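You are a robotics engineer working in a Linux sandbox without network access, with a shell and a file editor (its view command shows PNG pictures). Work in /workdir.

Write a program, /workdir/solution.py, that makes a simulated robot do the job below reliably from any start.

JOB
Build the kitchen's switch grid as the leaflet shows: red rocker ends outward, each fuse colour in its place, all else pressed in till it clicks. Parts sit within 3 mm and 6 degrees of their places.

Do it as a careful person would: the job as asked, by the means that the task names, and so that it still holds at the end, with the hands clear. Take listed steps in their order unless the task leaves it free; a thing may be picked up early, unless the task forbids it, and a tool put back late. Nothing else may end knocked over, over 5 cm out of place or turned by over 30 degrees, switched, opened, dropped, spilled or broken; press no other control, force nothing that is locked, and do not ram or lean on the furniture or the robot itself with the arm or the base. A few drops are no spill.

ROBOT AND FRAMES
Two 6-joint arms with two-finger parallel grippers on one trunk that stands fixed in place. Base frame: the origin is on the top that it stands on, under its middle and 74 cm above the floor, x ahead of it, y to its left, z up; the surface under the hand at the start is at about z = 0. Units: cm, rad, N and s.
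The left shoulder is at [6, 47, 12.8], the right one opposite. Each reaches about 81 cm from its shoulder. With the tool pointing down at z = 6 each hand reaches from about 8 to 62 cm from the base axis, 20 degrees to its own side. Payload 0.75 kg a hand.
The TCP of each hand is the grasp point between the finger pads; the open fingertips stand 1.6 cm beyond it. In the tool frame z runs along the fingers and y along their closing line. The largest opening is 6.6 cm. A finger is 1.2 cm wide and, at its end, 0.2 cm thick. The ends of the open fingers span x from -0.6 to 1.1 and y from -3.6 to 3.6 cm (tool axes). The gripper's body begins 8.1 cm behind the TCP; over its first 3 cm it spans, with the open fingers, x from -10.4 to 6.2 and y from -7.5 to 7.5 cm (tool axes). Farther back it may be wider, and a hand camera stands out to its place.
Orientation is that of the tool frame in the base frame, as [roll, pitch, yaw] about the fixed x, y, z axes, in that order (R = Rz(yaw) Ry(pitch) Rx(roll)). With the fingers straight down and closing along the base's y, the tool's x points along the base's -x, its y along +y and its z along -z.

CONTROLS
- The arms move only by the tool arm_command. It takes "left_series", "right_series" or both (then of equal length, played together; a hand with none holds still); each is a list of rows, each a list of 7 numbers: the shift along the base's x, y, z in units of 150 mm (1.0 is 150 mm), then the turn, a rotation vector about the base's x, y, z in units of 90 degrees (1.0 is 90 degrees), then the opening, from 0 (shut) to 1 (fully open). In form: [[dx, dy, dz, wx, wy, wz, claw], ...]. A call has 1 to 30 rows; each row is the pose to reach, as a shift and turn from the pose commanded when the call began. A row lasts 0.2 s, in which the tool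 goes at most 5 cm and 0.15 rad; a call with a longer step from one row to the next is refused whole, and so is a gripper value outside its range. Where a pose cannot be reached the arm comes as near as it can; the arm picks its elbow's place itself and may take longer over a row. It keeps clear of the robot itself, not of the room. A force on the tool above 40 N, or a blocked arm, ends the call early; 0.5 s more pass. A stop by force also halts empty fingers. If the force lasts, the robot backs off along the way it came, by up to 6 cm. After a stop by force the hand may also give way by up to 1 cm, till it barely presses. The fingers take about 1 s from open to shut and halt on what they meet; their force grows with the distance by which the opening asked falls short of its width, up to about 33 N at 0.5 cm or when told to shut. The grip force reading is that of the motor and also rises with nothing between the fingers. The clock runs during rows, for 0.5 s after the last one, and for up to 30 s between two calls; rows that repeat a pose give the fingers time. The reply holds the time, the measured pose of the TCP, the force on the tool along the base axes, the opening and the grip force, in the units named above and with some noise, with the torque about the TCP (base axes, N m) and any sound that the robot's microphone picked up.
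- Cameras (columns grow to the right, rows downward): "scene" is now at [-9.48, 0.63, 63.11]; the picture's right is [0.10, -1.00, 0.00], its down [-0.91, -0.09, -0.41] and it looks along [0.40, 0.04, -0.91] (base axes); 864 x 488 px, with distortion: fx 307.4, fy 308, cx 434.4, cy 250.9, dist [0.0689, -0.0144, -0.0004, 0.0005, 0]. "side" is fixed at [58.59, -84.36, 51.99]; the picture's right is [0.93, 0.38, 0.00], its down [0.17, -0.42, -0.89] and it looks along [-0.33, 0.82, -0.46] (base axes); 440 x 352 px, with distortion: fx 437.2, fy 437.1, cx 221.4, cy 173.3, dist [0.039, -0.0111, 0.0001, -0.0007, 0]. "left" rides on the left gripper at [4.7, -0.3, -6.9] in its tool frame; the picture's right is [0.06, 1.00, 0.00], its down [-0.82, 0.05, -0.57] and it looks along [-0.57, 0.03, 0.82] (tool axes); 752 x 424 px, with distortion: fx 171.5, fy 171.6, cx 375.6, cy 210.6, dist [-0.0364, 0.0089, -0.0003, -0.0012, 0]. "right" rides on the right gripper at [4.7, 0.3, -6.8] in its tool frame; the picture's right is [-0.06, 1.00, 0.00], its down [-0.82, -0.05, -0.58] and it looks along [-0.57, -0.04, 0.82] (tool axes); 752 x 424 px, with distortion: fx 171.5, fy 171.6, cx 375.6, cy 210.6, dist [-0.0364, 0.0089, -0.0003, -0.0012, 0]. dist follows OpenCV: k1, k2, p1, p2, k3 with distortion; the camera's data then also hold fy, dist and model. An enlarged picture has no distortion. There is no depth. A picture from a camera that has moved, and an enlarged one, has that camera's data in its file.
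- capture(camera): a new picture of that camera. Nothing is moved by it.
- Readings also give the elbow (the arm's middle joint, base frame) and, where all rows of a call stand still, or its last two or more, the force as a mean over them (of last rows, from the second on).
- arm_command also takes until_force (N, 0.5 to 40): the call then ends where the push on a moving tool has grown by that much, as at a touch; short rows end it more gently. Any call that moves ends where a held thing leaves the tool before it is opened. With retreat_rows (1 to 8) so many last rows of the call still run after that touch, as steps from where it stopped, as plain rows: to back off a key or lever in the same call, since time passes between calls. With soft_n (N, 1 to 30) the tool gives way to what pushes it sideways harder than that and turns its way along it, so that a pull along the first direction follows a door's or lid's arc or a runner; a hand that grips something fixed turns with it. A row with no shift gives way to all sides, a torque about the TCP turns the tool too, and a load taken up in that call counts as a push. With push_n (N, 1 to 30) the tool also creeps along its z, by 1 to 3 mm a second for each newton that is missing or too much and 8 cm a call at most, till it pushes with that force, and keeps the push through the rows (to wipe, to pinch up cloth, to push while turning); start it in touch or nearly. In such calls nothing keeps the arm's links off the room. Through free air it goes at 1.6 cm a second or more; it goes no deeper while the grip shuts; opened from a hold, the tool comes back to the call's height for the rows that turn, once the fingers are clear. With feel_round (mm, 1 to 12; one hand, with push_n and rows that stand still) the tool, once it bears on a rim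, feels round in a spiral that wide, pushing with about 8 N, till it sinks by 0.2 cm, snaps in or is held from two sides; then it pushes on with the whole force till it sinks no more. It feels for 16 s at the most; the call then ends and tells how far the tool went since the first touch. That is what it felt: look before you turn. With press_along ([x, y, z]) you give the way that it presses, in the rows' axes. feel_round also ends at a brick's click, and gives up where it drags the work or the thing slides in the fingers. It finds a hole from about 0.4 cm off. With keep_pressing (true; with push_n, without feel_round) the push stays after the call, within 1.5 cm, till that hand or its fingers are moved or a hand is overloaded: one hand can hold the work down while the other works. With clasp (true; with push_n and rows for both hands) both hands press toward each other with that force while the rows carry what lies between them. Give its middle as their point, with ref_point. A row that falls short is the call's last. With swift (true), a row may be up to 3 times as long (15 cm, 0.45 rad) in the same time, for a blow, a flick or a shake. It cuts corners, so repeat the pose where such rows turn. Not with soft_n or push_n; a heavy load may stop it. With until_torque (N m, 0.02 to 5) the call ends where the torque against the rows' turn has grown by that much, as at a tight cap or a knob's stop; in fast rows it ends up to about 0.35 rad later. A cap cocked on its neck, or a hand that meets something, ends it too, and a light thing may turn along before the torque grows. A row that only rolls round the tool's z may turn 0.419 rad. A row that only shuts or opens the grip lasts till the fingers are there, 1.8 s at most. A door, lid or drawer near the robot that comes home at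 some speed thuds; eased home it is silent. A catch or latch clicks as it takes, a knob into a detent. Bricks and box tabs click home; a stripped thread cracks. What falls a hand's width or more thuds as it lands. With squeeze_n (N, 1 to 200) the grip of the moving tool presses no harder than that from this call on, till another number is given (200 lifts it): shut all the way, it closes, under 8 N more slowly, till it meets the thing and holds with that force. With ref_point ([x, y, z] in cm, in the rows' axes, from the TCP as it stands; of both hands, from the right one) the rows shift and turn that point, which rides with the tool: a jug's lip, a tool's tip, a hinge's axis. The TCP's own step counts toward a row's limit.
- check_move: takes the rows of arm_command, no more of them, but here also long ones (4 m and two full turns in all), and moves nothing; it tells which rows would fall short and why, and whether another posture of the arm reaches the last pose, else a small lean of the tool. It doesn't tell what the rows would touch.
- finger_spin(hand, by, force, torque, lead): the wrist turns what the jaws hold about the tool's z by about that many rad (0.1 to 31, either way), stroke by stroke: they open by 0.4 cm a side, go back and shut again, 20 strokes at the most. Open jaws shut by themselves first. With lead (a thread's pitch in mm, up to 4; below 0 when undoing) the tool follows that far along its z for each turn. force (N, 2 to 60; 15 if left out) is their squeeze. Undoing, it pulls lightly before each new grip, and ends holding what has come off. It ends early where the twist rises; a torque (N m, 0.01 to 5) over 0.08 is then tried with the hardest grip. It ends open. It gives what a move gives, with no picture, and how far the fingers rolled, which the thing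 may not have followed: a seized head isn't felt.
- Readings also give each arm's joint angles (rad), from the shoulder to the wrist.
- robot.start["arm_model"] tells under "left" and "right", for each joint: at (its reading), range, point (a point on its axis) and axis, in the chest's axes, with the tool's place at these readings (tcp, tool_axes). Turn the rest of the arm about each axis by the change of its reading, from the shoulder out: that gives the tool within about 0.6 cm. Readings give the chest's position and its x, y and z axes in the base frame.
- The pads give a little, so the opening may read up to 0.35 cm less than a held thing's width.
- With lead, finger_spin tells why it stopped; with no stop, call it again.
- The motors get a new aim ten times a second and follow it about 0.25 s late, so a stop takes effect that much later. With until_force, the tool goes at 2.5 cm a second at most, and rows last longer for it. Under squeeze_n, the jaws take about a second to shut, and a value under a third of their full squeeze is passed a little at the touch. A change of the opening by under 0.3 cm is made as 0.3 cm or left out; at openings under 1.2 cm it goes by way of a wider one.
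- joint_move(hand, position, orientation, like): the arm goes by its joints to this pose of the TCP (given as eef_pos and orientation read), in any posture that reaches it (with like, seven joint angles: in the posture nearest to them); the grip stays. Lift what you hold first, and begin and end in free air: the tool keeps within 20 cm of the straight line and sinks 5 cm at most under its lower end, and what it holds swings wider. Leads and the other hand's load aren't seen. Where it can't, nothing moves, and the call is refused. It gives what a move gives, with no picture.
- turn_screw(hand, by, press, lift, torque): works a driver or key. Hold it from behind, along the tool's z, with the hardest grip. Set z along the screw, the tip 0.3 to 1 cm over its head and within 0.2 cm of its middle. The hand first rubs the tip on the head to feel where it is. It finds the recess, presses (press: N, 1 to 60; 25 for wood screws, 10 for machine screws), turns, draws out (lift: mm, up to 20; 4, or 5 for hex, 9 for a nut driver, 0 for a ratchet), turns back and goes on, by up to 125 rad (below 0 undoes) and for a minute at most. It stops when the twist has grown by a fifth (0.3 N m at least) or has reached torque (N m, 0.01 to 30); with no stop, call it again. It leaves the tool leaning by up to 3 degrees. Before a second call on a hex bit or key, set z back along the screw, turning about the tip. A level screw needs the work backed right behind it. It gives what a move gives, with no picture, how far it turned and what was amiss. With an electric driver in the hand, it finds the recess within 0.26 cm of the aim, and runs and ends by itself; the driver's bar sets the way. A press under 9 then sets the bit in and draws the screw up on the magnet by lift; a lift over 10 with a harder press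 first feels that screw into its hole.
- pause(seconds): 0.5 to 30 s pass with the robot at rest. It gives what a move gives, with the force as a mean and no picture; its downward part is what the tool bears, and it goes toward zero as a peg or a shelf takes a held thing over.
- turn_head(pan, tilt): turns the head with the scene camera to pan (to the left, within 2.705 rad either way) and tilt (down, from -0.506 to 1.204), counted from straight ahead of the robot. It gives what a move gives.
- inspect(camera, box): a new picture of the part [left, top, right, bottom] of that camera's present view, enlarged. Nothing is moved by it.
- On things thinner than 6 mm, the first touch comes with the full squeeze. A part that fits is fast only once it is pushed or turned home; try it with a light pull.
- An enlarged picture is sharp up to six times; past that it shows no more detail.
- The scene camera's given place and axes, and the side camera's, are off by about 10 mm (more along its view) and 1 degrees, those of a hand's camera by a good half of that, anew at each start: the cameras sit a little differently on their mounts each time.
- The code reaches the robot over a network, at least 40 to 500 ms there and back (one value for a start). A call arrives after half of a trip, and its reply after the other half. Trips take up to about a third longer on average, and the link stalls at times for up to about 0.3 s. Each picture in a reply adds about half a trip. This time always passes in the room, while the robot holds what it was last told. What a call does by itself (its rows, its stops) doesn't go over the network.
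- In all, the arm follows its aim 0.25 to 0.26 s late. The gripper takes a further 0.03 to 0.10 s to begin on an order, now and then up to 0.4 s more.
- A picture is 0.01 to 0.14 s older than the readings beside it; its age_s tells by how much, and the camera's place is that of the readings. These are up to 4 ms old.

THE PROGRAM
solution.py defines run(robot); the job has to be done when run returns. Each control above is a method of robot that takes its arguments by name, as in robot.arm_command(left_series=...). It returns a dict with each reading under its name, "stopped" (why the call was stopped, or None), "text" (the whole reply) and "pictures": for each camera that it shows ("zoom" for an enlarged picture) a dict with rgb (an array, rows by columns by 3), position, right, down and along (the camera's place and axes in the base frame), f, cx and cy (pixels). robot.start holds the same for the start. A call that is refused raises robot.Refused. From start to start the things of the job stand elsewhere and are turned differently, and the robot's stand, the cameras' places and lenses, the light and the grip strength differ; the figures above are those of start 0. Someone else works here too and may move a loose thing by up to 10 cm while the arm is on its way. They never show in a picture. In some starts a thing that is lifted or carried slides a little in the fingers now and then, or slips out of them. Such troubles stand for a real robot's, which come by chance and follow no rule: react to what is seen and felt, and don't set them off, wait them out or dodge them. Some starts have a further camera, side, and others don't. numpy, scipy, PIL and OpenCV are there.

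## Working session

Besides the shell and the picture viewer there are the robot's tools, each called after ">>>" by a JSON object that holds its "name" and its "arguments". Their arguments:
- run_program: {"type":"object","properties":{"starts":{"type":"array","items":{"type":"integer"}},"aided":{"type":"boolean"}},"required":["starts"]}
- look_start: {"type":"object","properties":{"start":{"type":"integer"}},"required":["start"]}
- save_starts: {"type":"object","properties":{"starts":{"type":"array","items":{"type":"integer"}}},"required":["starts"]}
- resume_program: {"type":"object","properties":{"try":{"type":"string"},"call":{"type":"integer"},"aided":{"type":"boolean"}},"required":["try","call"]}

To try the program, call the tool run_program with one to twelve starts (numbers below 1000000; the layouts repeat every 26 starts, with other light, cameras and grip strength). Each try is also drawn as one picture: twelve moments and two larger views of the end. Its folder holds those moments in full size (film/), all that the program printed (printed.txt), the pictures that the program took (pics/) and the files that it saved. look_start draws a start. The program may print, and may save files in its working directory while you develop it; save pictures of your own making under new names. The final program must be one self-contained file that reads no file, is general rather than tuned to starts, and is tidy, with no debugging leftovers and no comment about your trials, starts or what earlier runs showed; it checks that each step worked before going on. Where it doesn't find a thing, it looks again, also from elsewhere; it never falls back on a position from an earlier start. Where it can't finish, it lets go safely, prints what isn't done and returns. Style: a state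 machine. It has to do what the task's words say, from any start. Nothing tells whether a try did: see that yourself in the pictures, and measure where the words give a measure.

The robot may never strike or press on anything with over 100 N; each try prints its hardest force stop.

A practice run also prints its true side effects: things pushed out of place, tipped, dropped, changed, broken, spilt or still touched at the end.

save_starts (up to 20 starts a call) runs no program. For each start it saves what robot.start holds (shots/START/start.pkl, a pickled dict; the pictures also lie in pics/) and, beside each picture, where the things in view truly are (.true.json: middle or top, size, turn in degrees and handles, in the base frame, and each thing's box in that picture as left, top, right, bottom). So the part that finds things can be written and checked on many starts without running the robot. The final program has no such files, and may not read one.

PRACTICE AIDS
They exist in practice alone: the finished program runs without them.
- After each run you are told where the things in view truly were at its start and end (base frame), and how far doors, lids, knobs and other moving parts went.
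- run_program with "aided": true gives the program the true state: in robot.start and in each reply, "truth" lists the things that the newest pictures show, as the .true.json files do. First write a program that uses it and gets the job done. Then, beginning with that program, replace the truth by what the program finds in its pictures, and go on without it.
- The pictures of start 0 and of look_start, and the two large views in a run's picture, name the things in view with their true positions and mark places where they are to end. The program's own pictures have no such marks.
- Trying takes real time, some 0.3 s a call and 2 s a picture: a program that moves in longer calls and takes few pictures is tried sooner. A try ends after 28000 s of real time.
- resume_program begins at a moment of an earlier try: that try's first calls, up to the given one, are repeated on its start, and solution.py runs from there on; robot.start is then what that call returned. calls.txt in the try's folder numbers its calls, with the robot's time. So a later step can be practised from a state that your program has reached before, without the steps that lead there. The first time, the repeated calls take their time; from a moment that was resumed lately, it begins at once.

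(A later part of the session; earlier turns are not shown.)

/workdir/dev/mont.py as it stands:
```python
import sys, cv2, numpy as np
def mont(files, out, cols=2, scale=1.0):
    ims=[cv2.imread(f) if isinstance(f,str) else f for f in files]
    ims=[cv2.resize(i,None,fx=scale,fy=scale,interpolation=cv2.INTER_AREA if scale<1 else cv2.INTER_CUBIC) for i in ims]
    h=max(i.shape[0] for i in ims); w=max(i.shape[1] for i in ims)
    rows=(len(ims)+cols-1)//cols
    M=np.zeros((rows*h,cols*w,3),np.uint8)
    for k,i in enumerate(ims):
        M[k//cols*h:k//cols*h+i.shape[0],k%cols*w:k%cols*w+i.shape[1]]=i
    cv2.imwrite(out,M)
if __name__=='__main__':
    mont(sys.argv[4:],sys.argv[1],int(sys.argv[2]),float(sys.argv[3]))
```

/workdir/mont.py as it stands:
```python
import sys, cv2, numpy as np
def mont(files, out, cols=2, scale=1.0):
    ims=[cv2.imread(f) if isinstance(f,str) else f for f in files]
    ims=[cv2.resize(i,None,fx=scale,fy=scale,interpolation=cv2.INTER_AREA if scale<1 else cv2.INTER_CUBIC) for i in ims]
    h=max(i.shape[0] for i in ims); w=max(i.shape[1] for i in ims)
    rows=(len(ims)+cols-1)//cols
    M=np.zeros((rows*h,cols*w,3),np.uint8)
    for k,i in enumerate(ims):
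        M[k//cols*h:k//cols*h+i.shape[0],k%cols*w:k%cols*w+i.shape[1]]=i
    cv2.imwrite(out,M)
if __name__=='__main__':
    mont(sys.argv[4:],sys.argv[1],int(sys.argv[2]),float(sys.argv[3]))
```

>>> {"name": "run_program", "arguments": {"starts": [66,69,70,71], "aided": true}}

```text
start 66: the program ran to its end; ended at 1716 s after 1084 calls; force stops 8, the hardest at 49 N; side effects: none; picture: runs/018_start66/film.png
truly, at the start (base frame, cm): switch housing middle [38.3, 6.4, 3.4], turned -89.0 degrees; fuse carrier middle [39.2, -28.7, 3.0], turned 101.0 degrees; fuse carrier middle [23.8, -9.4, 3.0], turned -90.0 degrees; fuse carrier middle [24.9, -35.1, 0.9], turned 25.0 degrees; fuse carrier middle [21.4, -14.7, 3.0], turned -157.0 degrees; cable grommet middle [21.5, 44.8, 2.0], turned -169.0 degrees; cable grommet middle [21.3, 28.2, 2.0], turned 49.0 degrees; grid frame middle [40.5, 34.5, 2.5], turned -90.0 degrees; switch module middle [34.6, 47.2, 2.0], turned 93.0 degrees; fuse holder middle [44.5, -6.7, 2.4], turned -101.0 degrees; switch module middle [36.8, 24.3, 2.4], turned -100.0 degrees; fuse holder middle [29.4, -14.8, 3.0], turned -90.0 degrees; switch module middle [23.2, 36.8, 2.4], turned -139.0 degrees; fuse holder middle [29.4, -20.2, 3.0], turned -90.0 degrees; switch module middle [29.2, 26.4, 3.2], turned -90.0 degrees; fuse holder middle [29.4, -25.6, 3.0], turned -90.0 degrees
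truly, at the end (base frame, cm): switch housing middle [32.1, 5.5, 3.4], turned -95.0 degrees; fuse carrier middle [28.9, 4.5, 6.8], turned 84.0 degrees; fuse carrier middle [29.2, 7.2, 6.8], turned -95.0 degrees; fuse carrier middle [29.4, 10.0, 6.8], turned -95.0 degrees; fuse carrier middle [28.6, 1.7, 6.8], turned -95.0 degrees; cable grommet middle [31.8, 2.1, 2.2], turned -129.0 degrees; cable grommet middle [32.5, 8.9, 2.2], turned 29.0 degrees; grid frame middle [32.1, 5.5, 6.0], turned -95.0 degrees; switch module middle [34.8, 1.1, 6.0], turned -95.0 degrees; fuse holder middle [29.5, 10.0, 5.8], turned -95.0 degrees; switch module middle [35.1, 3.8, 6.0], turned -96.0 degrees; fuse holder middle [29.2, 7.2, 5.8], turned -95.0 degrees; switch module middle [35.6, 9.4, 6.0], turned -97.0 degrees; fuse holder middle [28.7, 1.6, 5.8], turned -95.0 degrees; switch module middle [35.4, 6.6, 6.0], turned -96.0 degrees; fuse holder middle [28.9, 4.4, 5.8], turned -96.0 degrees
22] choose
[1079 1696s cpu222] look_closer
    orient left  blur 5 tries 2 sup 0.23 n 136 [-0.2 -0.  -0.2  1.5  0.4  0.3]
    orient left  blur 5 tries 2 sup 0.24 n 130 [-0.4 -1.1 -0.8 -2.1  2.3  5.1]
    examine 2 plate sup [0.13 0.02 0.  ] [ 2.1  0.2  0.4 -0.1 -0.2  0.4]
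   TEXT stops so far: 8, the hardest at 49 N | stopped in row 15 (left hand): the force on the tool passed its limit at 40 N (the readings are from after the stop); the commanded pose is now the measured one
look_closer: the left arm was hindered: stopped in row 15 (left hand): the force on the tool passed its limit at 40 N (the readings are from after the stop); the commanded pose is now the measured one
TROUBLE Trouble

start 69: the program ran to its end; ended at 1006 s after 756 calls; force stops 0; side effects: none; picture: runs/018_start69/film.png
truly, at the start (base frame, cm): switch housing middle [25.5, 0.3, 3.4], turned 174.0 degrees; fuse carrier middle [40.3, -13.0, 0.6], turned -129.0 degrees; fuse carrier middle [24.0, -44.7, 0.6], turned -13.0 degrees; fuse carrier middle [23.8, -35.6, 3.0], turned -90.0 degrees; fuse carrier middle [35.7, -14.9, 1.8], turned 76.0 degrees; cable grommet middle [22.1, 14.6, 2.0], turned 94.0 degrees; cable grommet middle [21.2, 33.8, 2.0], turned -97.0 degrees; grid frame middle [38.7, 24.9, 2.5], turned -85.0 degrees; switch module middle [26.7, 32.0, 3.2], turned -85.0 degrees; fuse holder middle [23.1, -14.9, 1.8], turned 86.0 degrees; switch module middle [39.2, 14.2, 2.4], turned -69.0 degrees; fuse holder middle [29.4, -24.8, 3.0], turned -90.0 degrees; switch module middle [25.3, 25.7, 2.4], turned -124.0 degrees; fuse holder middle [44.3, -16.1, 2.4], turned -31.0 degrees; switch module middle [36.7, 37.7, 1.9], turned 105.0 degrees; fuse holder middle [29.8, -41.9, 1.8], turned -88.0 degrees
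truly, at the end (base frame, cm): switch housing middle [24.8, -0.8, 3.4], turned 170.0 degrees; fuse carrier middle [29.4, 1.6, 6.8], turned -10.0 degrees; fuse carrier middle [26.6, 2.0, 6.8], turned -10.0 degrees; fuse carrier middle [23.9, 2.4, 6.8], turned -10.0 degrees; fuse carrier middle [21.1, 2.9, 6.8], turned -10.0 degrees; cable grommet middle [21.4, -0.2, 2.2], turned 99.0 degrees; cable grommet middle [28.1, -1.4, 2.2], turned 115.0 degrees; grid frame middle [24.8, -0.8, 6.0], turned 170.0 degrees; switch module middle [22.9, -3.7, 6.0], turned 170.0 degrees; fuse holder middle [21.1, 2.9, 5.8], turned -10.0 degrees; switch module middle [28.4, -4.5, 6.0], turned 170.0 degrees; fuse holder middle [29.4, 1.5, 5.8], turned 170.0 degrees; switch module middle [20.1, -3.1, 6.0], turned 170.0 degrees; fuse holder middle [23.9, 2.5, 5.8], turned 170.0 degrees; switch module middle [25.6, -4.1, 6.0], turned 170.0 degrees; fuse holder middle [26.7, 2.0, 5.8], turned 170.0 degrees
  0.2  0.1  0.2]
[743 985s cpu165] lay_plate
    peck [-0.9 -0.5 -0.2  0.3 -0.2  0.1] [0.  0.6 7.1]
    peck [-0.5  0.3 -0.   0.4 -0.2  0.1] [ 0.3  1.4 10.3]
[747 991s cpu165] check_seat
    orient right  blur 3 tries 0 sup 0.67 n 106 [-0.7  0.3 -0.6 -1.9  1.5  5.1]
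    orient right housing blur 2 tries 5 sup 0.17 n 156 [ 1.   0.8 -0.5  1.1 -0.8 -3.6]
    seat sup 0.61 q1.27 [-0.2 -1.   1.8  0.5  0.8 -0.1]
[748 991s cpu166] press
    push 7 [-0.4 -1.1  2.2 -0.2 -0.2  0.1] [ 0.3 -1.  17.6] 0.0
    push 14 [-0.4 -1.1  2.2 -0.2 -0.2  0.1] [-2.  -4.7 22.2] 0.0
   TEXT heard: snap
    push 21 [-0.8 -1.4  1.2 -0.4  0.1  0. ] [-1.7 -3.2 32.6] 0.0
[755 1002s cpu166] choose
the switch grid is built

start 70: the program ran to its end; ended at 827 s after 685 calls; force stops 0; side effects: none; picture: runs/018_start70/film.png
truly, at the start (base frame, cm): switch housing middle [33.5, -0.4, 3.4], turned -98.0 degrees; fuse carrier middle [35.4, -37.6, 3.0], turned -77.0 degrees; fuse carrier middle [40.8, -37.0, 3.0], turned -76.0 degrees; fuse carrier middle [27.5, -19.0, 3.0], turned 76.0 degrees; fuse carrier middle [19.9, -29.3, 1.3], turned 0.0 degrees; cable grommet middle [39.5, 34.4, 2.0], turned -88.0 degrees; cable grommet middle [21.7, 13.6, 2.0], turned -67.0 degrees; grid frame middle [40.5, 24.5, 2.5], turned -90.0 degrees; switch module middle [24.5, 37.5, 1.8], turned 90.0 degrees; fuse holder middle [44.8, -14.6, 1.9], turned 98.0 degrees; switch module middle [34.4, 37.7, 1.9], turned 101.0 degrees; fuse holder middle [37.6, -15.1, 2.1], turned 98.0 degrees; switch module middle [27.6, 17.7, 2.4], turned -136.0 degrees; fuse holder middle [19.4, -33.5, 1.9], turned -165.0 degrees; switch module middle [21.0, 28.8, 2.4], turned 58.0 degrees; fuse holder middle [25.9, -40.4, 1.8], turned -94.0 degrees
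truly, at the end (base frame, cm): switch housing middle [33.4, -0.6, 3.4], turned -98.0 degrees; fuse carrier middle [30.1, -1.6, 6.8], turned -98.0 degrees; fuse carrier middle [30.5, 1.2, 6.8], turned -98.0 degrees; fuse carrier middle [30.8, 4.0, 6.8], turned -97.0 degrees; fuse carrier middle [29.7, -4.4, 6.8], turned -98.0 degrees; cable grommet middle [33.8, 2.8, 2.2], turned -156.0 degrees; cable grommet middle [32.9, -3.9, 2.2], turned -112.0 degrees; grid frame middle [33.4, -0.6, 6.0], turned -98.0 degrees; switch module middle [35.9, -5.2, 6.0], turned -97.0 degrees; fuse holder middle [30.5, 1.2, 5.8], turned -97.0 degrees; switch module middle [36.6, 0.4, 6.0], turned -98.0 degrees; fuse holder middle [29.7, -4.3, 5.8], turned -97.0 degrees; switch module middle [36.2, -2.4, 6.0], turned -98.0 degrees; fuse holder middle [30.1, -1.6, 5.8], turned -98.0 degrees; switch module middle [37.0, 3.2, 6.0], turned -97.0 degrees; fuse holder middle [30.9, 4.0, 5.8], turned -98.0 degrees
66 [-0.  -0.   0.  -0.   0.1 -0. ]
    over [ 0.4 -0.8  0.2 -0.3  0.2 -0. ]
[675 811s cpu162] lay_plate
    peck [ 0.5 -0.4 -3.2  0.1 -0.1 -0. ] [2.3 2.1 8.4]
[677 814s cpu162] check_seat
    orient right  blur 3 tries 0 sup 0.65 n 248 [-3.2  0.7  1.3  2.5  2.1  0.3]
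    orient right housing blur 2 tries 5 sup 0.19 n 161 [ 3.  -0.7 -0.3  1.1  2.5  8.5]
    seat sup 0.42 q1.04 [-1.2 -0.2  2.2  1.1 -0.  -0.2]
[678 814s cpu162] press
    push 7 [ 0.3 -1.1  1.1 -0.3  0.1 -0.1] [ 1.5  1.3 13.4] 0.0
    push 14 [ 0.3 -1.2  1.  -0.3  0.1 -0.1] [-2.3 -4.3 20. ] 0.0
   TEXT heard: snap
    push 21 [ 0.1 -1.8 -0.  -0.4  0.1 -0.1] [ 0.2 -2.4 29.1] 0.0
[684 824s cpu162] choose
the switch grid is built

start 71: the program ran to its end; ended at 830 s after 627 calls; force stops 0; side effects: none; picture: runs/018_start71/film.png
truly, at the start (base frame, cm): switch housing middle [31.2, 3.1, 3.4], turned -88.0 degrees; fuse carrier middle [27.1, -21.0, 3.0], turned 5.0 degrees; fuse carrier middle [21.5, -21.2, 3.0], turned -169.0 degrees; fuse carrier middle [22.9, -38.0, 0.6], turned 97.0 degrees; fuse carrier middle [24.2, -8.7, 0.6], turned -64.0 degrees; cable grommet middle [32.6, 39.9, 2.0], turned -42.0 degrees; cable grommet middle [23.9, 18.4, 2.0], turned 113.0 degrees; grid frame middle [40.7, 28.5, 2.5], turned -90.0 degrees; switch module middle [45.5, 15.5, 1.7], turned -86.0 degrees; fuse holder middle [29.4, -14.4, 3.0], turned -90.0 degrees; switch module middle [35.9, 17.6, 2.4], turned 169.0 degrees; fuse holder middle [41.2, -37.7, 1.8], turned -95.0 degrees; switch module middle [23.0, 38.5, 2.4], turned -7.0 degrees; fuse holder middle [36.7, -7.4, 1.8], turned 95.0 degrees; switch module middle [29.7, 33.9, 2.4], turned -152.0 degrees; fuse holder middle [29.4, -30.6, 3.0], turned -90.0 degrees
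truly, at the end (base frame, cm): switch housing middle [31.2, 3.4, 3.4], turned -88.0 degrees; fuse carrier middle [28.1, 1.9, 6.8], turned 92.0 degrees; fuse carrier middle [28.0, 4.7, 6.8], turned -88.0 degrees; fuse carrier middle [27.9, 7.5, 6.8], turned -88.0 degrees; fuse carrier middle [28.2, -0.9, 6.8], turned -87.0 degrees; cable grommet middle [31.0, 6.8, 2.2], turned -84.0 degrees; cable grommet middle [31.3, 0.0, 2.2], turned 115.0 degrees; grid frame middle [31.2, 3.4, 6.0], turned -88.0 degrees; switch module middle [34.4, -0.7, 6.0], turned -88.0 degrees; fuse holder middle [28.1, 1.9, 5.8], turned -88.0 degrees; switch module middle [34.3, 2.1, 6.0], turned -88.0 degrees; fuse holder middle [28.2, -0.9, 5.8], turned 93.0 degrees; switch module middle [34.1, 7.7, 6.0], turned -88.0 degrees; fuse holder middle [27.9, 7.5, 5.8], turned 92.0 degrees; switch module middle [34.2, 4.9, 6.0], turned -88.0 degrees; fuse holder middle [28.0, 4.7, 5.8], turned -88.0 degrees
 hand): it sank and bears again, or is held from two sides; the commanded pose is now the measured one
    felt [ 0.8  0.6 -3.9 -2.1 -1.6  1.3] [-0.6 -0.5 -1.4]
[619 816s cpu138] check_seat
    orient left  blur 4 tries 0 sup 0.59 n 222 [ 0.2 -0.   0.1 -1.4 -1.1  0.9]
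    orient left housing blur 2 tries 5 sup 0.21 n 160 [-0.3 -1.5 -0.2 -0.7 -0.2  4.8]
    seat sup 0.52 q1.12 [ 0.5  1.1  1.3  0.4 -0.  -0.6]
[620 816s cpu139] press
    push 7 [-2.   1.3  1.5  0.3  0.4 -0.2] [-2.   4.1 14.7] 0.0
    push 14 [-1.9  1.3  1.4  0.2  0.3 -0.1] [-4.1  5.6 20.8] 0.0
   TEXT heard: snap
    push 21 [-2.4  1.4  0.8  0.3  0.4 -0.1] [-7.1 11.3 28.6] 0.0
[626 827s cpu139] choose
the switch grid is built
```

```bash
cd /workdir; for n in 66 69 70 71; do echo "== $n"; grep -n "CHAOS\|^[a-z_]*: \|\] search" runs/018_start$n/printed.txt | grep -v "dropped on purpose" | cut -c1-130 | head -40; done
```

```text
== 66
170:  CHAOS drop switch [-0.5 -0.2  0. ] 2.4
186:[127 190s cpu39] search
396:  CHAOS drop holder [-0.   0.2  0. ] 3.3
408:[268 422s cpu64] search
557:  CHAOS drop red fuse [0.7 0.7 0. ] 3.8
566:[370 575s cpu80] search
635:  CHAOS drop black fuse [-0.4  0.2  0. ] 3.9
643:[423 655s cpu90] search
744:look_closer: the black fuse is not where it was
749:[493 765s cpu101] search
763:search: no black fuse is to be found
768:[534 822s cpu107] search
781:search: no black fuse is to be found
786:[571 874s cpu112] search
800:look_closer: the black fuse is not where it was
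805:[591 908s cpu118] search
825:look_closer: the black fuse is not where it was
830:[616 949s cpu126] search
850:look_closer: the black fuse is not where it was
855:[642 992s cpu132] search
885:look_closer: the black fuse is not where it was
890:[693 1076s cpu142] search
911:look_closer: the black fuse is not where it was
916:[721 1123s cpu150] search
937:look_closer: the black fuse is not where it was
942:[748 1167s cpu157] search
956:search: no black fuse is to be found
961:[790 1235s cpu166] search
1073:check_seat: the plate is not in its seat
1086:look_closer: the plate is not where it was
1097:look_closer: the left arm was hindered: stopped in row 13 (left hand): the force on the tool passed its limit at 47 N (the re
1109:look_closer: the plate is not where it was
1121:look_closer: the plate is not where it was
1133:look_closer: the plate is not where it was
1144:look_closer: the left arm was hindered: stopped in row 5 (left hand): the force on the tool passed its limit at 47 N (the rea
1155:look_closer: the left arm was hindered: stopped in row 4 (left hand): the force on the tool passed its limit at 40 N (the rea
1164:look_closer: the left arm was hindered: stopped in row 4 (left hand): the force on the tool passed its limit at 40 N (the rea
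1173:look_closer: the left arm was hindered: stopped in row 15 (left hand): the force on the tool passed its limit at 40 N (the re
1187:look_closer: the left arm was hindered: stopped in row 3 (left hand): the force on the tool passed its limit at 49 N (the rea
1200:look_closer: the left arm was hindered: stopped in row 13 (left hand): the force on the tool passed its limit at 47 N (the re
== 69
80:  CHAOS drop grommet [ 0.4 -0.2  0. ] 4.9
99:[72 85s cpu42] search
329:set_down: the right arm was hindered: out of reach
473:  CHAOS drop switch [0.5 0.  0. ] 1.8
490:[341 472s cpu88] search
549:look_closer: the switch is not where it was
748:  CHAOS drop holder [-1.1 -0.3  0. ] 3.9
760:[508 697s cpu126] search
896:  CHAOS drop brown fuse [ 0.1 -0.5  0. ] 3.2
905:[601 813s cpu142] search
== 70
82:  CHAOS drop grommet [ 2.  -1.4  0. ] 5.8
101:[75 88s cpu48] search
177:  CHAOS drop frame [-1.7 -2.4  0. ] 3.1
267:  CHAOS drop switch [-0.1 -0.2  0. ] 2.7
645:look_closer: the holder is not where it was
733:  CHAOS drop brown fuse [ 0.3 -0.5  0. ] 3.8
741:[493 604s cpu134] search
823:  CHAOS drop brown fuse [1.  1.1 0. ] 2.9
956:line_up: the right arm was hindered: stopped in row 4 (right hand): the held thing left the tool; the commanded pose is now th
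== 71
115:  CHAOS drop frame [-0.3  0.1  0. ] 1.6
221:set_down: the left arm was hindered: stopped in row 7 (left hand): the held thing left the tool; the commanded pose is now the
427:  CHAOS drop switch [-0.5 -0.3  0. ] 3.7
441:[304 404s cpu87] search
520:  CHAOS drop holder [-0.3 -0.3  0. ] 2.5
533:[361 483s cpu104] search
784:look_closer: the black fuse is not where it was
868:  CHAOS drop plate [2.4 2.2 0. ] 3.7
```

```bash
cd /workdir; sed -n '1040,1100p' runs/018_start66/printed.txt | cut -c1-165
```

```text
    examine 2 plate sup [0.49 0.32 0.32] [ 0.1  0.  -0.1 -0.1 -0.1  0. ]
[864 1368s cpu178] approach
  PLAN left plate [38.8  7.5  7.8] tilt 0 w2.1 slant -13 -> -14 seat [38.8  7.6  7.2] cost 3.3
    orient left  blur 4 tries 2 sup 0.38 n 81 [-0.  -0.3  0.5 -0.2  0.4  0.6]
    examine 1 plate sup [0.5  0.19 0.22] [ 0.2  0.1 -0.1 -0.1  0.1 -0. ]
[866 1372s cpu178] grasp
    landed [ 0.4  0.1 -4.7 -0.4 -0.  -0.2] [ 1.6 -0.5  2. ]
    again  [ 0.7  0.5 -2.8 -0.5  0.1 -0.3] [-1.9  2.   0.5]
    again  [-0.5 -0.1 -0.   0.  -0.2  0.1] [-5.9  7.1 -1.9]
    width 2.01 of 2.08 [-0.3 -0.4  0.   0.2 -0.2  0.1]
[871 1379s cpu178] line_up
    orient left housing blur 3 tries 0 sup 0.67 n 533 [-0.3 -0.5 -0.   3.7 -2.9  0.6]
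    housing [-0.   0.1 -0.  -0.1  0.1 -0. ]
    orient left housing blur 4 tries 0 sup 0.52 n 186 [ 0.3 -0.1  0.1 -0.4 -0.3  5.8]
    housing [-0.   0.4 -0.   0.   0.  -0.3]
    hold sup 0.62 (0.62) n 342 [-0.5  0.   0.5 -0.2  0.1 -0.2]
    over [ 0.1 -0.7  0.  -0.1  0.2  0.6]
    orient left housing blur 4 tries 0 sup 0.47 n 202 [-0.1  0.1  1.1  1.5 -3.2 -0.5]
    housing [-0.1 -0.3 -0.3 -0.1  0.   0. ]
    hold sup 0.58 (0.58) n 327 [ 0.  -0.   0.  -0.   0.1  0. ]
    over [ 0.3  1.5 -2.4  0.7  0.3  0.1]
    orient left housing blur 4 tries 0 sup 0.48 n 188 [-0.2  0.6  0.3 -2.7 -2.1 -2.2]
    housing [-0.1 -0.5  0.   0.1  0.   0.1]
    hold sup 0.63 (0.63) n 299 [ 0.  -0.   0.1 -0.   0.  -0. ]
    over [ 0.8  0.5 -2.9  0.1  0.2 -0.2]
[879 1388s cpu180] lay_plate
    peck [ 0.5  0.7 -1.7 -0.4 -0.1  0.2] [ 0.7 -1.2  1.9]
   TEXT the left tool went since the first touch: [-0.43, 0.79, -0.13]
    felt [-3.9  7.8 -5.  -1.  -2.4  0.9] [-1.3 -0.3  4.7]
[882 1406s cpu180] check_seat
    orient left  blur 3 tries 2 sup 0.21 n 289 [-0.  -0.1 -0.4  0.5  1.3  0.4]
    orient left housing blur 3 tries 5 sup 0.06 n 119 [ 7.9  4.7  1.7 -5.5 -5.4 -3.1]
    seat sup 0.04 q0.17 [ 0.2 -0.1  1.1 -0.  -0.2 -0. ]
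check_seat: the plate is not in its seat
TROUBLE Trouble
[883 1406s cpu181] recover
  follow housing [-1.31  0.36  0.   -0.   -0.   -0.07] 0.39
  follow plate [ 3.81  0.48 -6.25 -0.02 -0.01 -1.66] 0.88
[894 1413s cpu183] choose
[894 1413s cpu183] look_closer
    orient left  blur 5 tries 2 sup 0.23 n 165 [-0.2 -0.2  0.  -0.4 -0.5 -0.8]
    orient left  blur 4 tries 2 sup 0.22 n 124 [ 0.3  0.1 -0.3 -1.8  0.7 -0.1]
    examine 2 plate sup [0.02 0.03 0.01] [24.8 -1.8 -0.8  0.1  0.1 -0.5]
   TEXT heard: snap
    orient left  blur 6 tries 2 sup 0.24 n 101 [-0.1  0.1  0.3  0.3 -3.7  2.1]
    examine 3 plate sup [0.04 0.03 0.01] [ 1.   0.   0.2  0.1 -0.1  0.1]
look_closer: the plate is not where it was
TROUBLE Trouble
[902 1435s cpu185] recover
  follow housing [-0.   -0.05  0.    0.   -0.   -0.  ] 0.28
  follow plate [-0.06  0.01 -0.03  0.    0.    0.  ] 0.86
[912 1440s cpu187] choose
[912 1440s cpu187] look_closer
    orient left  blur 5 tries 2 sup 0.14 n 150 [-0.1  0.2  0.4 -1.7 -1.2 -0.5]
    orient left  blur 5 tries 2 sup 0.17 n 143 [ 0.6 -2.3  0.4  2.3 -4.5 -1.4]
    examine 2 plate sup [0.13 0.01 0.  ] [-3.9 -0.  -1.1 -0.2  0.5  0.8]
   TEXT stops so far: 1, the hardest at 47 N | stopped in row 13 (left hand): the force on the tool passed its limit at 47 N (the readings are from after the stop); 
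look_closer: the left arm was hindered: stopped in row 13 (left hand): the force on the tool passed its limit at 47 N (the readings are from after the stop); the com
TROUBLE Trouble
[918 1460s cpu188] recover
  follow housing [-0.15  0.18 -0.   -0.    0.   -0.02] 0.28
```

```bash
cd /workdir; cat dev/pic.py; ls runs/018_start66 | grep -v ck | tail -42 | tr '\n' ' '
```

```text
# pic.py RUN cols scale call... : the debug pictures at or just after these calls (a-b for all in a range; rN for the raw picture of call N)
import sys,glob,re,os,pickle,cv2; sys.path.insert(0,'/workdir/dev')
from mont import mont
run=sys.argv[1]; F=sorted((int(re.search(r'/d(\d+)_',f)[1]),f) for f in glob.glob(f'/workdir/runs/{run}/d*.jpg')); out=[]; log=None
for a in sys.argv[4:]:
    if a[0]=='r':
        log=log or pickle.load(open(f'/workdir/runs/{run}/log.pkl','rb'))['log']; n=int(a[1:])
        n=next(k for k in range(n,len(log)) if log[k]['name']=='inspect'); out.append((f'r{n}',cv2.imdecode(log[n]['reply']['pictures']['zoom']['rgb'],1)[:,:,::-1].copy()))
    elif '-' in a: lo,hi=map(int,a.split('-')); out+=[(os.path.basename(f),cv2.imread(f)) for n,f in F if lo<=n<=hi]
    else: out+=[(os.path.basename(f),cv2.imread(f)) for n,f in F if n>=int(a)][:1]
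for t,i in out: cv2.putText(i,t.replace('.jpg',''),(5,22),0,0.8,(0,255,255),2)
mont([i for _,i in out],'/workdir/v/a.png',int(sys.argv[2]),float(sys.argv[3]))
d836_seat.jpg d840_examine.jpg d847_hold.jpg d849_hold.jpg d851_hold.jpg d858_seat.jpg d864_examine.jpg d866_examine.jpg d875_hold.jpg d877_hold.jpg d879_hold.jpg d883_seat.jpg d887_follow.jpg d888_follow.jpg d899_examine.jpg d902_examine.jpg d905_follow.jpg d906_follow.jpg d917_examine.jpg d921_follow.jpg d922_follow.jpg d933_examine.jpg d936_examine.jpg d939_follow.jpg d940_follow.jpg d950_examine.jpg d952_examine.jpg d955_follow.jpg d956_follow.jpg d968_examine.jpg d971_examine.jpg d975_follow.jpg d976_follow.jpg d987_examine.jpg d992_follow.jpg d993_follow.jpg film film.png log.pkl pics printed.txt solution.py 
```

```bash
cd /workdir; python dev/pic.py 018_start66 3 0.62 836 840 851 858 866 879 883 887 888
```

```text
(no output)
```

View /workdir/v/a.png

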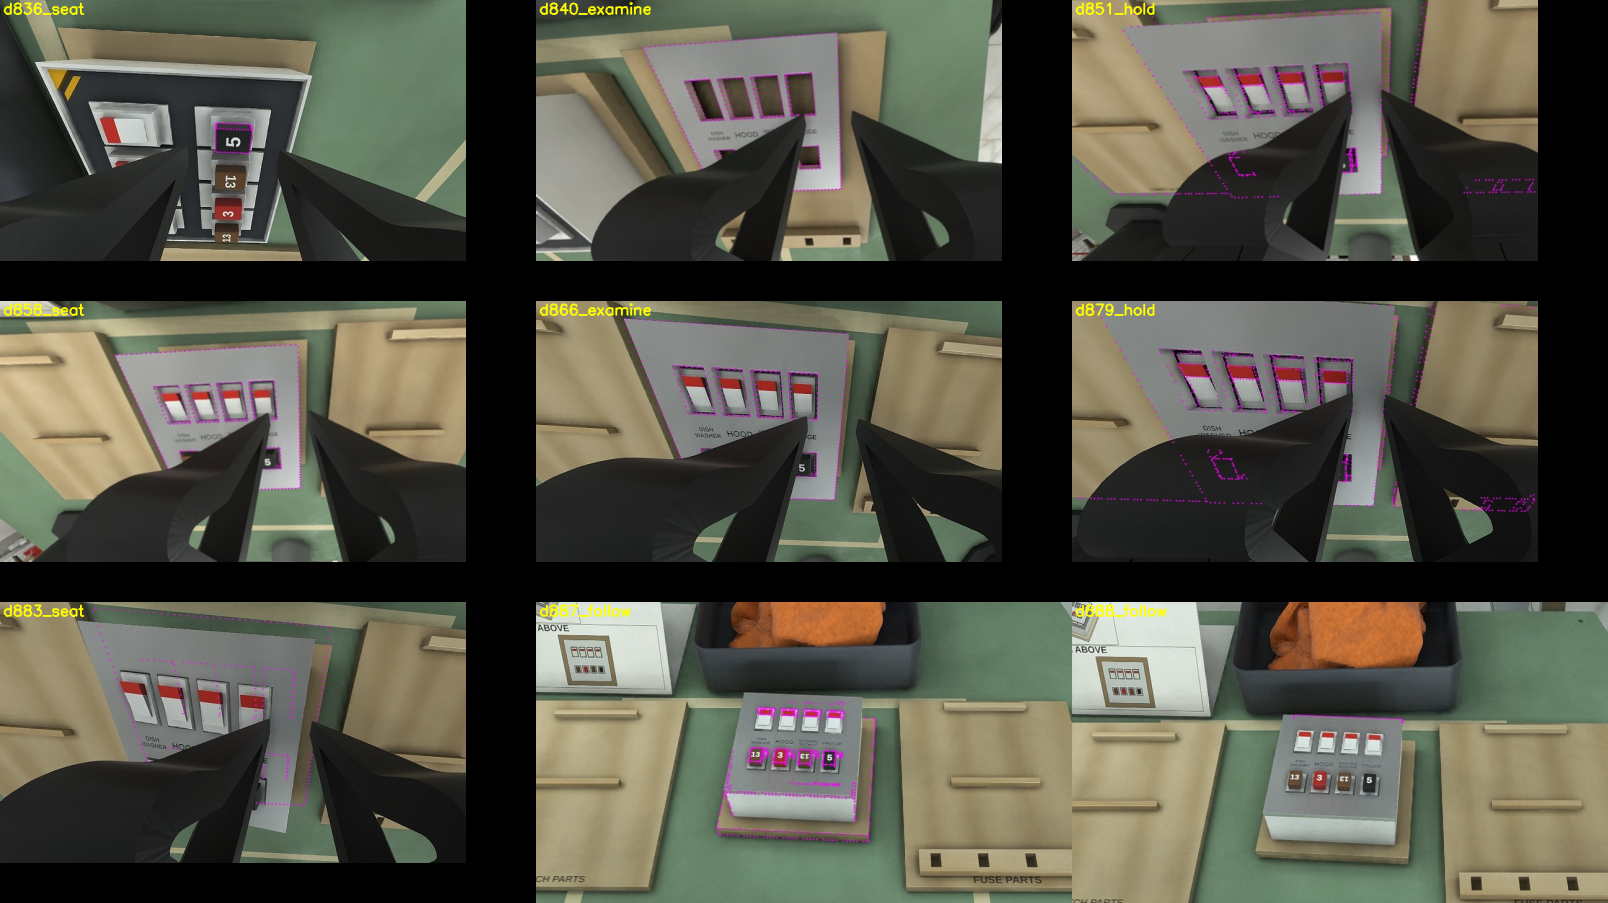

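```bash
cd /workdir; sed -n '985,1039p' runs/018_start66/printed.txt | grep -v "orient\|housing \[" | cut -c1-150
```

```text
[825 1311s cpu173] grasp
    landed [-1.8  1.9  0.9 -0.4 -0.3  0.1] [-4.4  2.4  1.2]
    width 1.89 of 2.00 [-0.6  1.5  1.7 -0.3 -0.2  0.1]
[828 1316s cpu173] line_up
    hold sup 0.51 (0.51) n 179 [-0.  -0.2 -0.2  0.2  1.3 -0.2]
    over [-0.9 -1.4  4.8 -1.4 -0.4 -0. ]
    hold sup 0.48 (0.48) n 176 [ 0.   0.1 -0.1 -0.3 -1.5 -0.1]
    over [-0.3  0.4 -1.5  1.7  0.5  0.1]
[832 1320s cpu174] insert
    peck 0.5 [ -0.1   1.1 -13.8] [ 5.2 -8.7  1.5]
[833 1322s cpu174] push_home
    push 7 [-0.1  0.8 -0.7  0.1  0.1 -0.3] [ 2.8 -3.2  9.5] 1.89
[835 1326s cpu174] check_seat
    seat sup 0.65 q1.12 [-0.4  0.2  0.7  0.3 -0.1 -0.1]
[836 1326s cpu174] choose
[836 1326s cpu174] approach
  PLAN right plate [ 41.7 -16.3   2.4] tilt 0 w2.1 slant -13 -> -14 seat [38.7  7.6  7.2] cost 2.3
    examine 1 plate sup [0.6  0.27 0.33] [ 0.1 -0.   0.  -0.1  0.   0.1]
[840 1334s cpu175] grasp
    landed [ 0.7  2.2 -1.4 -0.1 -0.1  0. ] [-0.7  1.   1.4]
    width 2.01 of 2.08 [ 0.2  2.6  0.2 -0.1 -0.2 -0.1]
[843 1339s cpu175] line_up
    hold sup 0.60 (0.60) n 336 [-0.  -0.2  0.   0.2  0.7  0.7]
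    over [ 1.5 -0.8 -1.8  0.2 -0.5 -0.9]
    hold sup 0.59 (0.59) n 335 [-0.  -0.1  0.1 -0.1  0.1 -0. ]
    over [-0.6  0.9 -0.9  0.1 -0.   0.2]
    hold sup 0.63 (0.63) n 316 [-0.1  0.  -0.1  0.3  0.2  0. ]
    over [-2.  -0.3 -4.1  0.3 -0.1  0.3]
[851 1347s cpu176] lay_plate
    peck [-0.7  0.9 -1.7  0.1 -0.1  0. ] [-5.9 -9.   1. ]
    peck [ 1.8 -1.1 -0.5  0.3 -0.1  0.2] [5.3 6.8 6.1]
    peck [ 0.2  0.  -0.9  0.2 -0.2  0.2] [3.4 3.  5.9]
[857 1356s cpu176] check_seat
    seat sup 0.53 q1.17 [-0.1 -1.3  8.5  0.1  0.7  0.3]
[858 1356s cpu177] choose
[858 1356s cpu177] look_closer
```

```bash
cd /workdir; for r in runs/016_* runs/017_* runs/018_*; do awk -v r=${r:5} '/\] lay_plate/{on=1; printf "%s:", r} on&&/peck|felt/{gsub(/[][]/," "); printf " %s(%s %s %s|%s)", substr($1,1,1),$2,$3,$4,$10} on&&/seat sup/{gsub(/[][]/," "); print " -> seat",$5,$6,$7; on=0}' $r/printed.txt; done; grep -h "\] lay_plate" -B1 runs/01[678]*/printed.txt | grep over | cut -c1-60
```

```text
016_start57: p(0.9 -0.6 0.5|7.) p(1.1 -0.1 0.1|10.4) p(0.2 0.2 -0.1|11.4) -> seat -0.7 0.7 1.6
016_start63: p(-0.3 -0.7 0.4|12.5) -> seat -0. 0. 8.4
016_start63: p(-0.4 0. -1.6|11.2) f(-0.5 -0.1 -1.8|9.8) -> seat -0.4 1.6 2.1
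016_start67: p(0.8 0.4 -1.9|11.1) p(1.4 0.8 1.2|7.4) p(0. -0.6 -2.|8.4) -> seat -0.8 0. 0.8
016_start68: p(0.7 -0.9 -0.7|6.7) p(1.1 -0.3 -0.2|10.) p(1.4 0.1 0.1|3.4) p(0.4 -0.2 -0.5|6.6) -> seat 0.8 -0.4 1.
017_start55: p(0.6 0.1 -3.1|10.6) -> seat 0.1 0.2 1.3
017_start56: p(-0.4 -0.3 0.2|9.9) -> seat 0.7 -0.3 4.4
017_start61: p(0.6 -0.2 -2.2|5.7) -> seat -0. -0.1 0.9
017_start65: p(1.3 -0.4 0.5|9.6) p(1.8 0.1 1.|13.5) p(0.1 1.4 0.9|10.3) p(-0.3 0.2 0.6|11.8) -> seat -0.3 0.1 9.7
017_start65: p(-0.7 0.3 0.4|13.9) f(-0. -0.6 -2.4|6.6) -> seat -0.7 -0.1 2.5
018_start66: p(-0.7 0.9 -1.7|1.) p(1.8 -1.1 -0.5|6.1) p(0.2 0. -0.9|5.9) -> seat -0.1 -1.3 8.5
018_start66: p(0.5 0.7 -1.7|1.9) f(-3.9 7.8 -5.|4.7) -> seat 0.2 -0.1 1.1
018_start69: p(-0.9 -0.5 -0.2|7.1) p(-0.5 0.3 -0.|10.3) -> seat -0.2 -1. 1.8
018_start70: p(0.5 -0.4 -3.2|8.4) -> seat -1.2 -0.2 2.2
018_start71:018_start71: p(-0. 1.1 -3.3|6.4) p(1.1 -1.1 -0.1|9.5) p(-0.3 -1.2 -0.1|12.1) p(-0. 1.1 -3.4|9.7) p(-0.2 1.1 -3.2|4.1) p(0.9 0.2 -1.7|4.4) f(0.8 0.6 -3.9|-1.4) -> seat 0.5 1.1 1.3
    over [ 1.3 -0.6 -2.5 -0.1  0.3 -0.1]
    over [ 0.2  0.2 -1.4 -0.2  0.2  0. ]
    over [-0.5  0.1  2.6 -0.3 -0.1  0. ]
    over [ 0.6 -0.3  0.9 -0.1  0.3  0.1]
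    over [ 1.  -0.8 -2.6 -0.   0.5 -0. ]
    over [ 0.  -0.6 -5.2 -0.2  0.2 -0.1]
    over [-0.7 -1.2 -3.6  0.1 -0.  -0. ]
    over [ 1.2 -0.7  0.5 -0.3  0.4 -0.1]
    over [ 2.1 -0.3  0.4 -0.1  0.1 -0.3]
    over [-1.7  0.1  1.6 -0.3  0.1 -0.2]
    over [-2.  -0.3 -4.1  0.3 -0.1  0.3]
    over [ 0.8  0.5 -2.9  0.1  0.2 -0.2]
    over [ 0.4 -0.8  2.2  0.2  0.1  0.2]
    over [ 0.4 -0.8  0.2 -0.3  0.2 -0. ]
    over [ 0.6 -0.2 -4.7  0.   0.1  0. ]
    over [-0.5  1.  -0.1 -0.   0.2  0.2]
```

```bash
cd /workdir; sed -n '635,748p' runs/018_start66/printed.txt | grep -v "orient\|housing \[\|variants\|follow\|TEXT" | cut -c1-140; python dev/pic.py 018_start66 4 0.52 420-495
```

```text
  CHAOS drop black fuse [-0.4  0.2  0. ] 3.9
insert: dropped on purpose
TROUBLE Trouble
[413 651s cpu88] recover
  brown fuse [ 39.6 -27.5   3. ] tilt   0 q1.35 sup0.69
  brown fuse [ 25.3 -33.9   0.9] tilt  86 q1.19 sup0.45
[423 655s cpu90] search
  brown fuse [ 39.6 -27.5   3. ] tilt   0 q1.35 sup0.69
  brown fuse [ 25.3 -33.9   0.9] tilt  86 q1.19 sup0.45
  brown fuse [ 39.6 -27.5   3. ] tilt   0 q1.35 sup0.69
  brown fuse [ 25.3 -33.9   0.9] tilt  86 q1.19 sup0.45
  black fuse [48.2 -1.7  0.9] tilt  86 q1.14 sup0.65
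[426 665s cpu91] choose
[426 665s cpu91] approach
  PLAN right brown fuse [ 39.6 -27.5   3. ] tilt 0 w2.0 slant 14 -> 14 seat [35.7  6.2  7.6] cost 1.0
    examine 1 brown fuse q1.17 sup0.53 spill0.13 tilt 0 True rise 0.02 [ 0.4  0.1 -0.  -0.1  0.   0.4]
[429 672s cpu92] grasp
    landed [-0.3  0.3 -2.   0.1  0.1 -0.2] [0.8 0.1 2.9]
    again  [-0.2  0.8  0.9 -0.   0.1 -0. ] [-3.9  0.   1. ]
    width 1.89 of 2.00 [-0.3  0.4  0.9 -0.   0.1 -0. ]
[433 678s cpu92] line_up
    hold sup 0.21 (0.21) n 187 [-0.6 -0.  -0.1  0.2  0.2 -0.1]
    over [-3.1  1.4  3.3  0.3 -0.3  0.7]
    hold sup 0.24 (0.24) n 187 [ 0.   0.   0.3 -0.   0.1  0.1]
    over [ 0.  -1.4 -5.5  0.1  0.3 -0.2]
[437 683s cpu92] insert
    peck 0.5 [ 0.8 -0.6 -7.1] [2.5 3.9 1.7]
[438 685s cpu92] push_home
    push 7 [-0.3 -0.8 -0.2  0.2 -0.3 -0.1] [5.3 8.9 8.8] 1.89
[440 689s cpu92] check_seat
    seat sup 0.54 q0.87 [-0.2 -0.6  0.3  0.3  0.1  0. ]
[441 689s cpu93] choose
[441 689s cpu93] approach
  PLAN right brown fuse [ 25.3 -33.9   0.9] tilt 86 w1.4 slant -37 -> 49 spot [15.  12.   2.6] cost 3.4
    examine 1 brown fuse q1.28 sup0.49 spill0.01 tilt 86 True rise -0.00 [-0.8  2.7  0.   0.   0.  -0.1]
[443 693s cpu93] grasp
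    landed [-0.8 -1.4 -1.9  0.7  0.3 -0.1] [ 0.  -0.5  2. ]
    again  [-0.7 -0.  -0.2  0.2 -0.1 -0.1] [ 3.5 -1.9 -1.3]
    width 1.30 of 1.40 [ 0.5 -0.1  0.2  0.1  0.1  0. ]
[447 700s cpu93] set_down
    hold sup 0.08 (0.08) n 110 [ 0.1 -0.1 -0.1  0.1  0.1 -0.1]
[450 705s cpu94] replan
  PLAN right brown fuse [ 25.3 -33.7   0.9] tilt 86 w1.4 slant -37 -> 49 spot [15.  12.   2.6] cost 2.9
[450 705s cpu94] set_down
    hold sup 0.09 (0.09) n 110 [ 0.1 -0.1 -0.2  0.1  0.1 -0.1]
[452 707s cpu94] replan
  PLAN right brown fuse [ 25.3 -33.7   0.9] tilt 86 w1.4 slant -37 -> 49 spot [15.  12.   2.6] cost 2.9
[452 707s cpu94] set_down
    hold sup 0.09 (0.09) n 110 [ 0.1 -0.1 -0.1  0.   0.1 -0.1]
    down [ 0.3 -0.4 -1.7 -0.   0.4 -0.2] [2.5 2.1 5.9]
[457 715s cpu95] choose
[457 715s cpu95] approach
  PLAN left brown fuse [15.  12.   1.8] tilt 0 w2.0 slant 0 -> 0 seat [35.6 11.8  7.6] cost 0.0
    examine 1 brown fuse q0.93 sup0.40 spill0.00 tilt 0 True rise -0.00 [-0.7 -2.4  0.  -0.   0.   0.4]
[460 721s cpu95] grasp
    landed [ 0.4  0.9 -1.5  0.1  0.  -0.2] [-0.8 -0.3  1.8]
    width 1.89 of 2.00 [ 0.5  1.2  0.2 -0.2  0.2  0.1]
[463 726s cpu95] line_up
    hold sup 0.39 (0.39) n 179 [-0.3 -0.2  0.1  0.8  0.3 -0.1]
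    over [ 1.1  2.4 -0.1  0.5  0.8  0.4]
    hold sup 0.30 (0.30) n 179 [ 0.   0.  -0.  -0.4  0.2 -0. ]
    over [-1.5  0.4 -1.5  0.6 -0.  -0.2]
[467 731s cpu96] insert
    peck 0.5 [-1.7  0.5 -0.9] [-0.4 -0.9 13.9]
    peck 0.5 [ 0.1  0.3 -8.9] [ 1.  -1.1  1.6]
[470 736s cpu96] push_home
    push 7 [-0.   0.2 -0.6  0.1 -0.   0.1] [ 0.4 -2.6 15.4] 1.89
[472 739s cpu96] check_seat
    seat sup 0.43 q0.73 [0.2 0.4 0.4 0.2 0.2 0.2]
[473 739s cpu97] choose
[473 739s cpu97] approach
  PLAN right black fuse [48.2 -1.7  0.9] tilt 86 w3.9 slant 14 -> 14 spot [ 45. -32.   1.] cost 17.5
    examine 1 black fuse q-0.90 sup0.01 spill0.03 tilt 86 False rise 0.02 [-0.4 -0.4 -0.2 -0.5  0.5 -2.2]
[476 746s cpu97] look_closer
    examine 2 black fuse q-0.89 sup0.04 spill0.02 tilt 87 False rise -0.02 [-2.1 -2.1  0.5 -4.   1.4 -5. ]
    each [(-0.86, 0.01), (-0.94, 0.08)]
    examine 3 black fuse q-0.89 sup0.03 spill0.02 tilt 88 False rise 0.02 [-2.2 -2.2  0.2 -4.2  2.2 -5.2]
    each [(-0.87, 0.01), (-0.93, 0.08), (-0.89, 0.01)]
look_closer: the black fuse is not where it was
TROUBLE Trouble
[483 760s cpu99] recover
```

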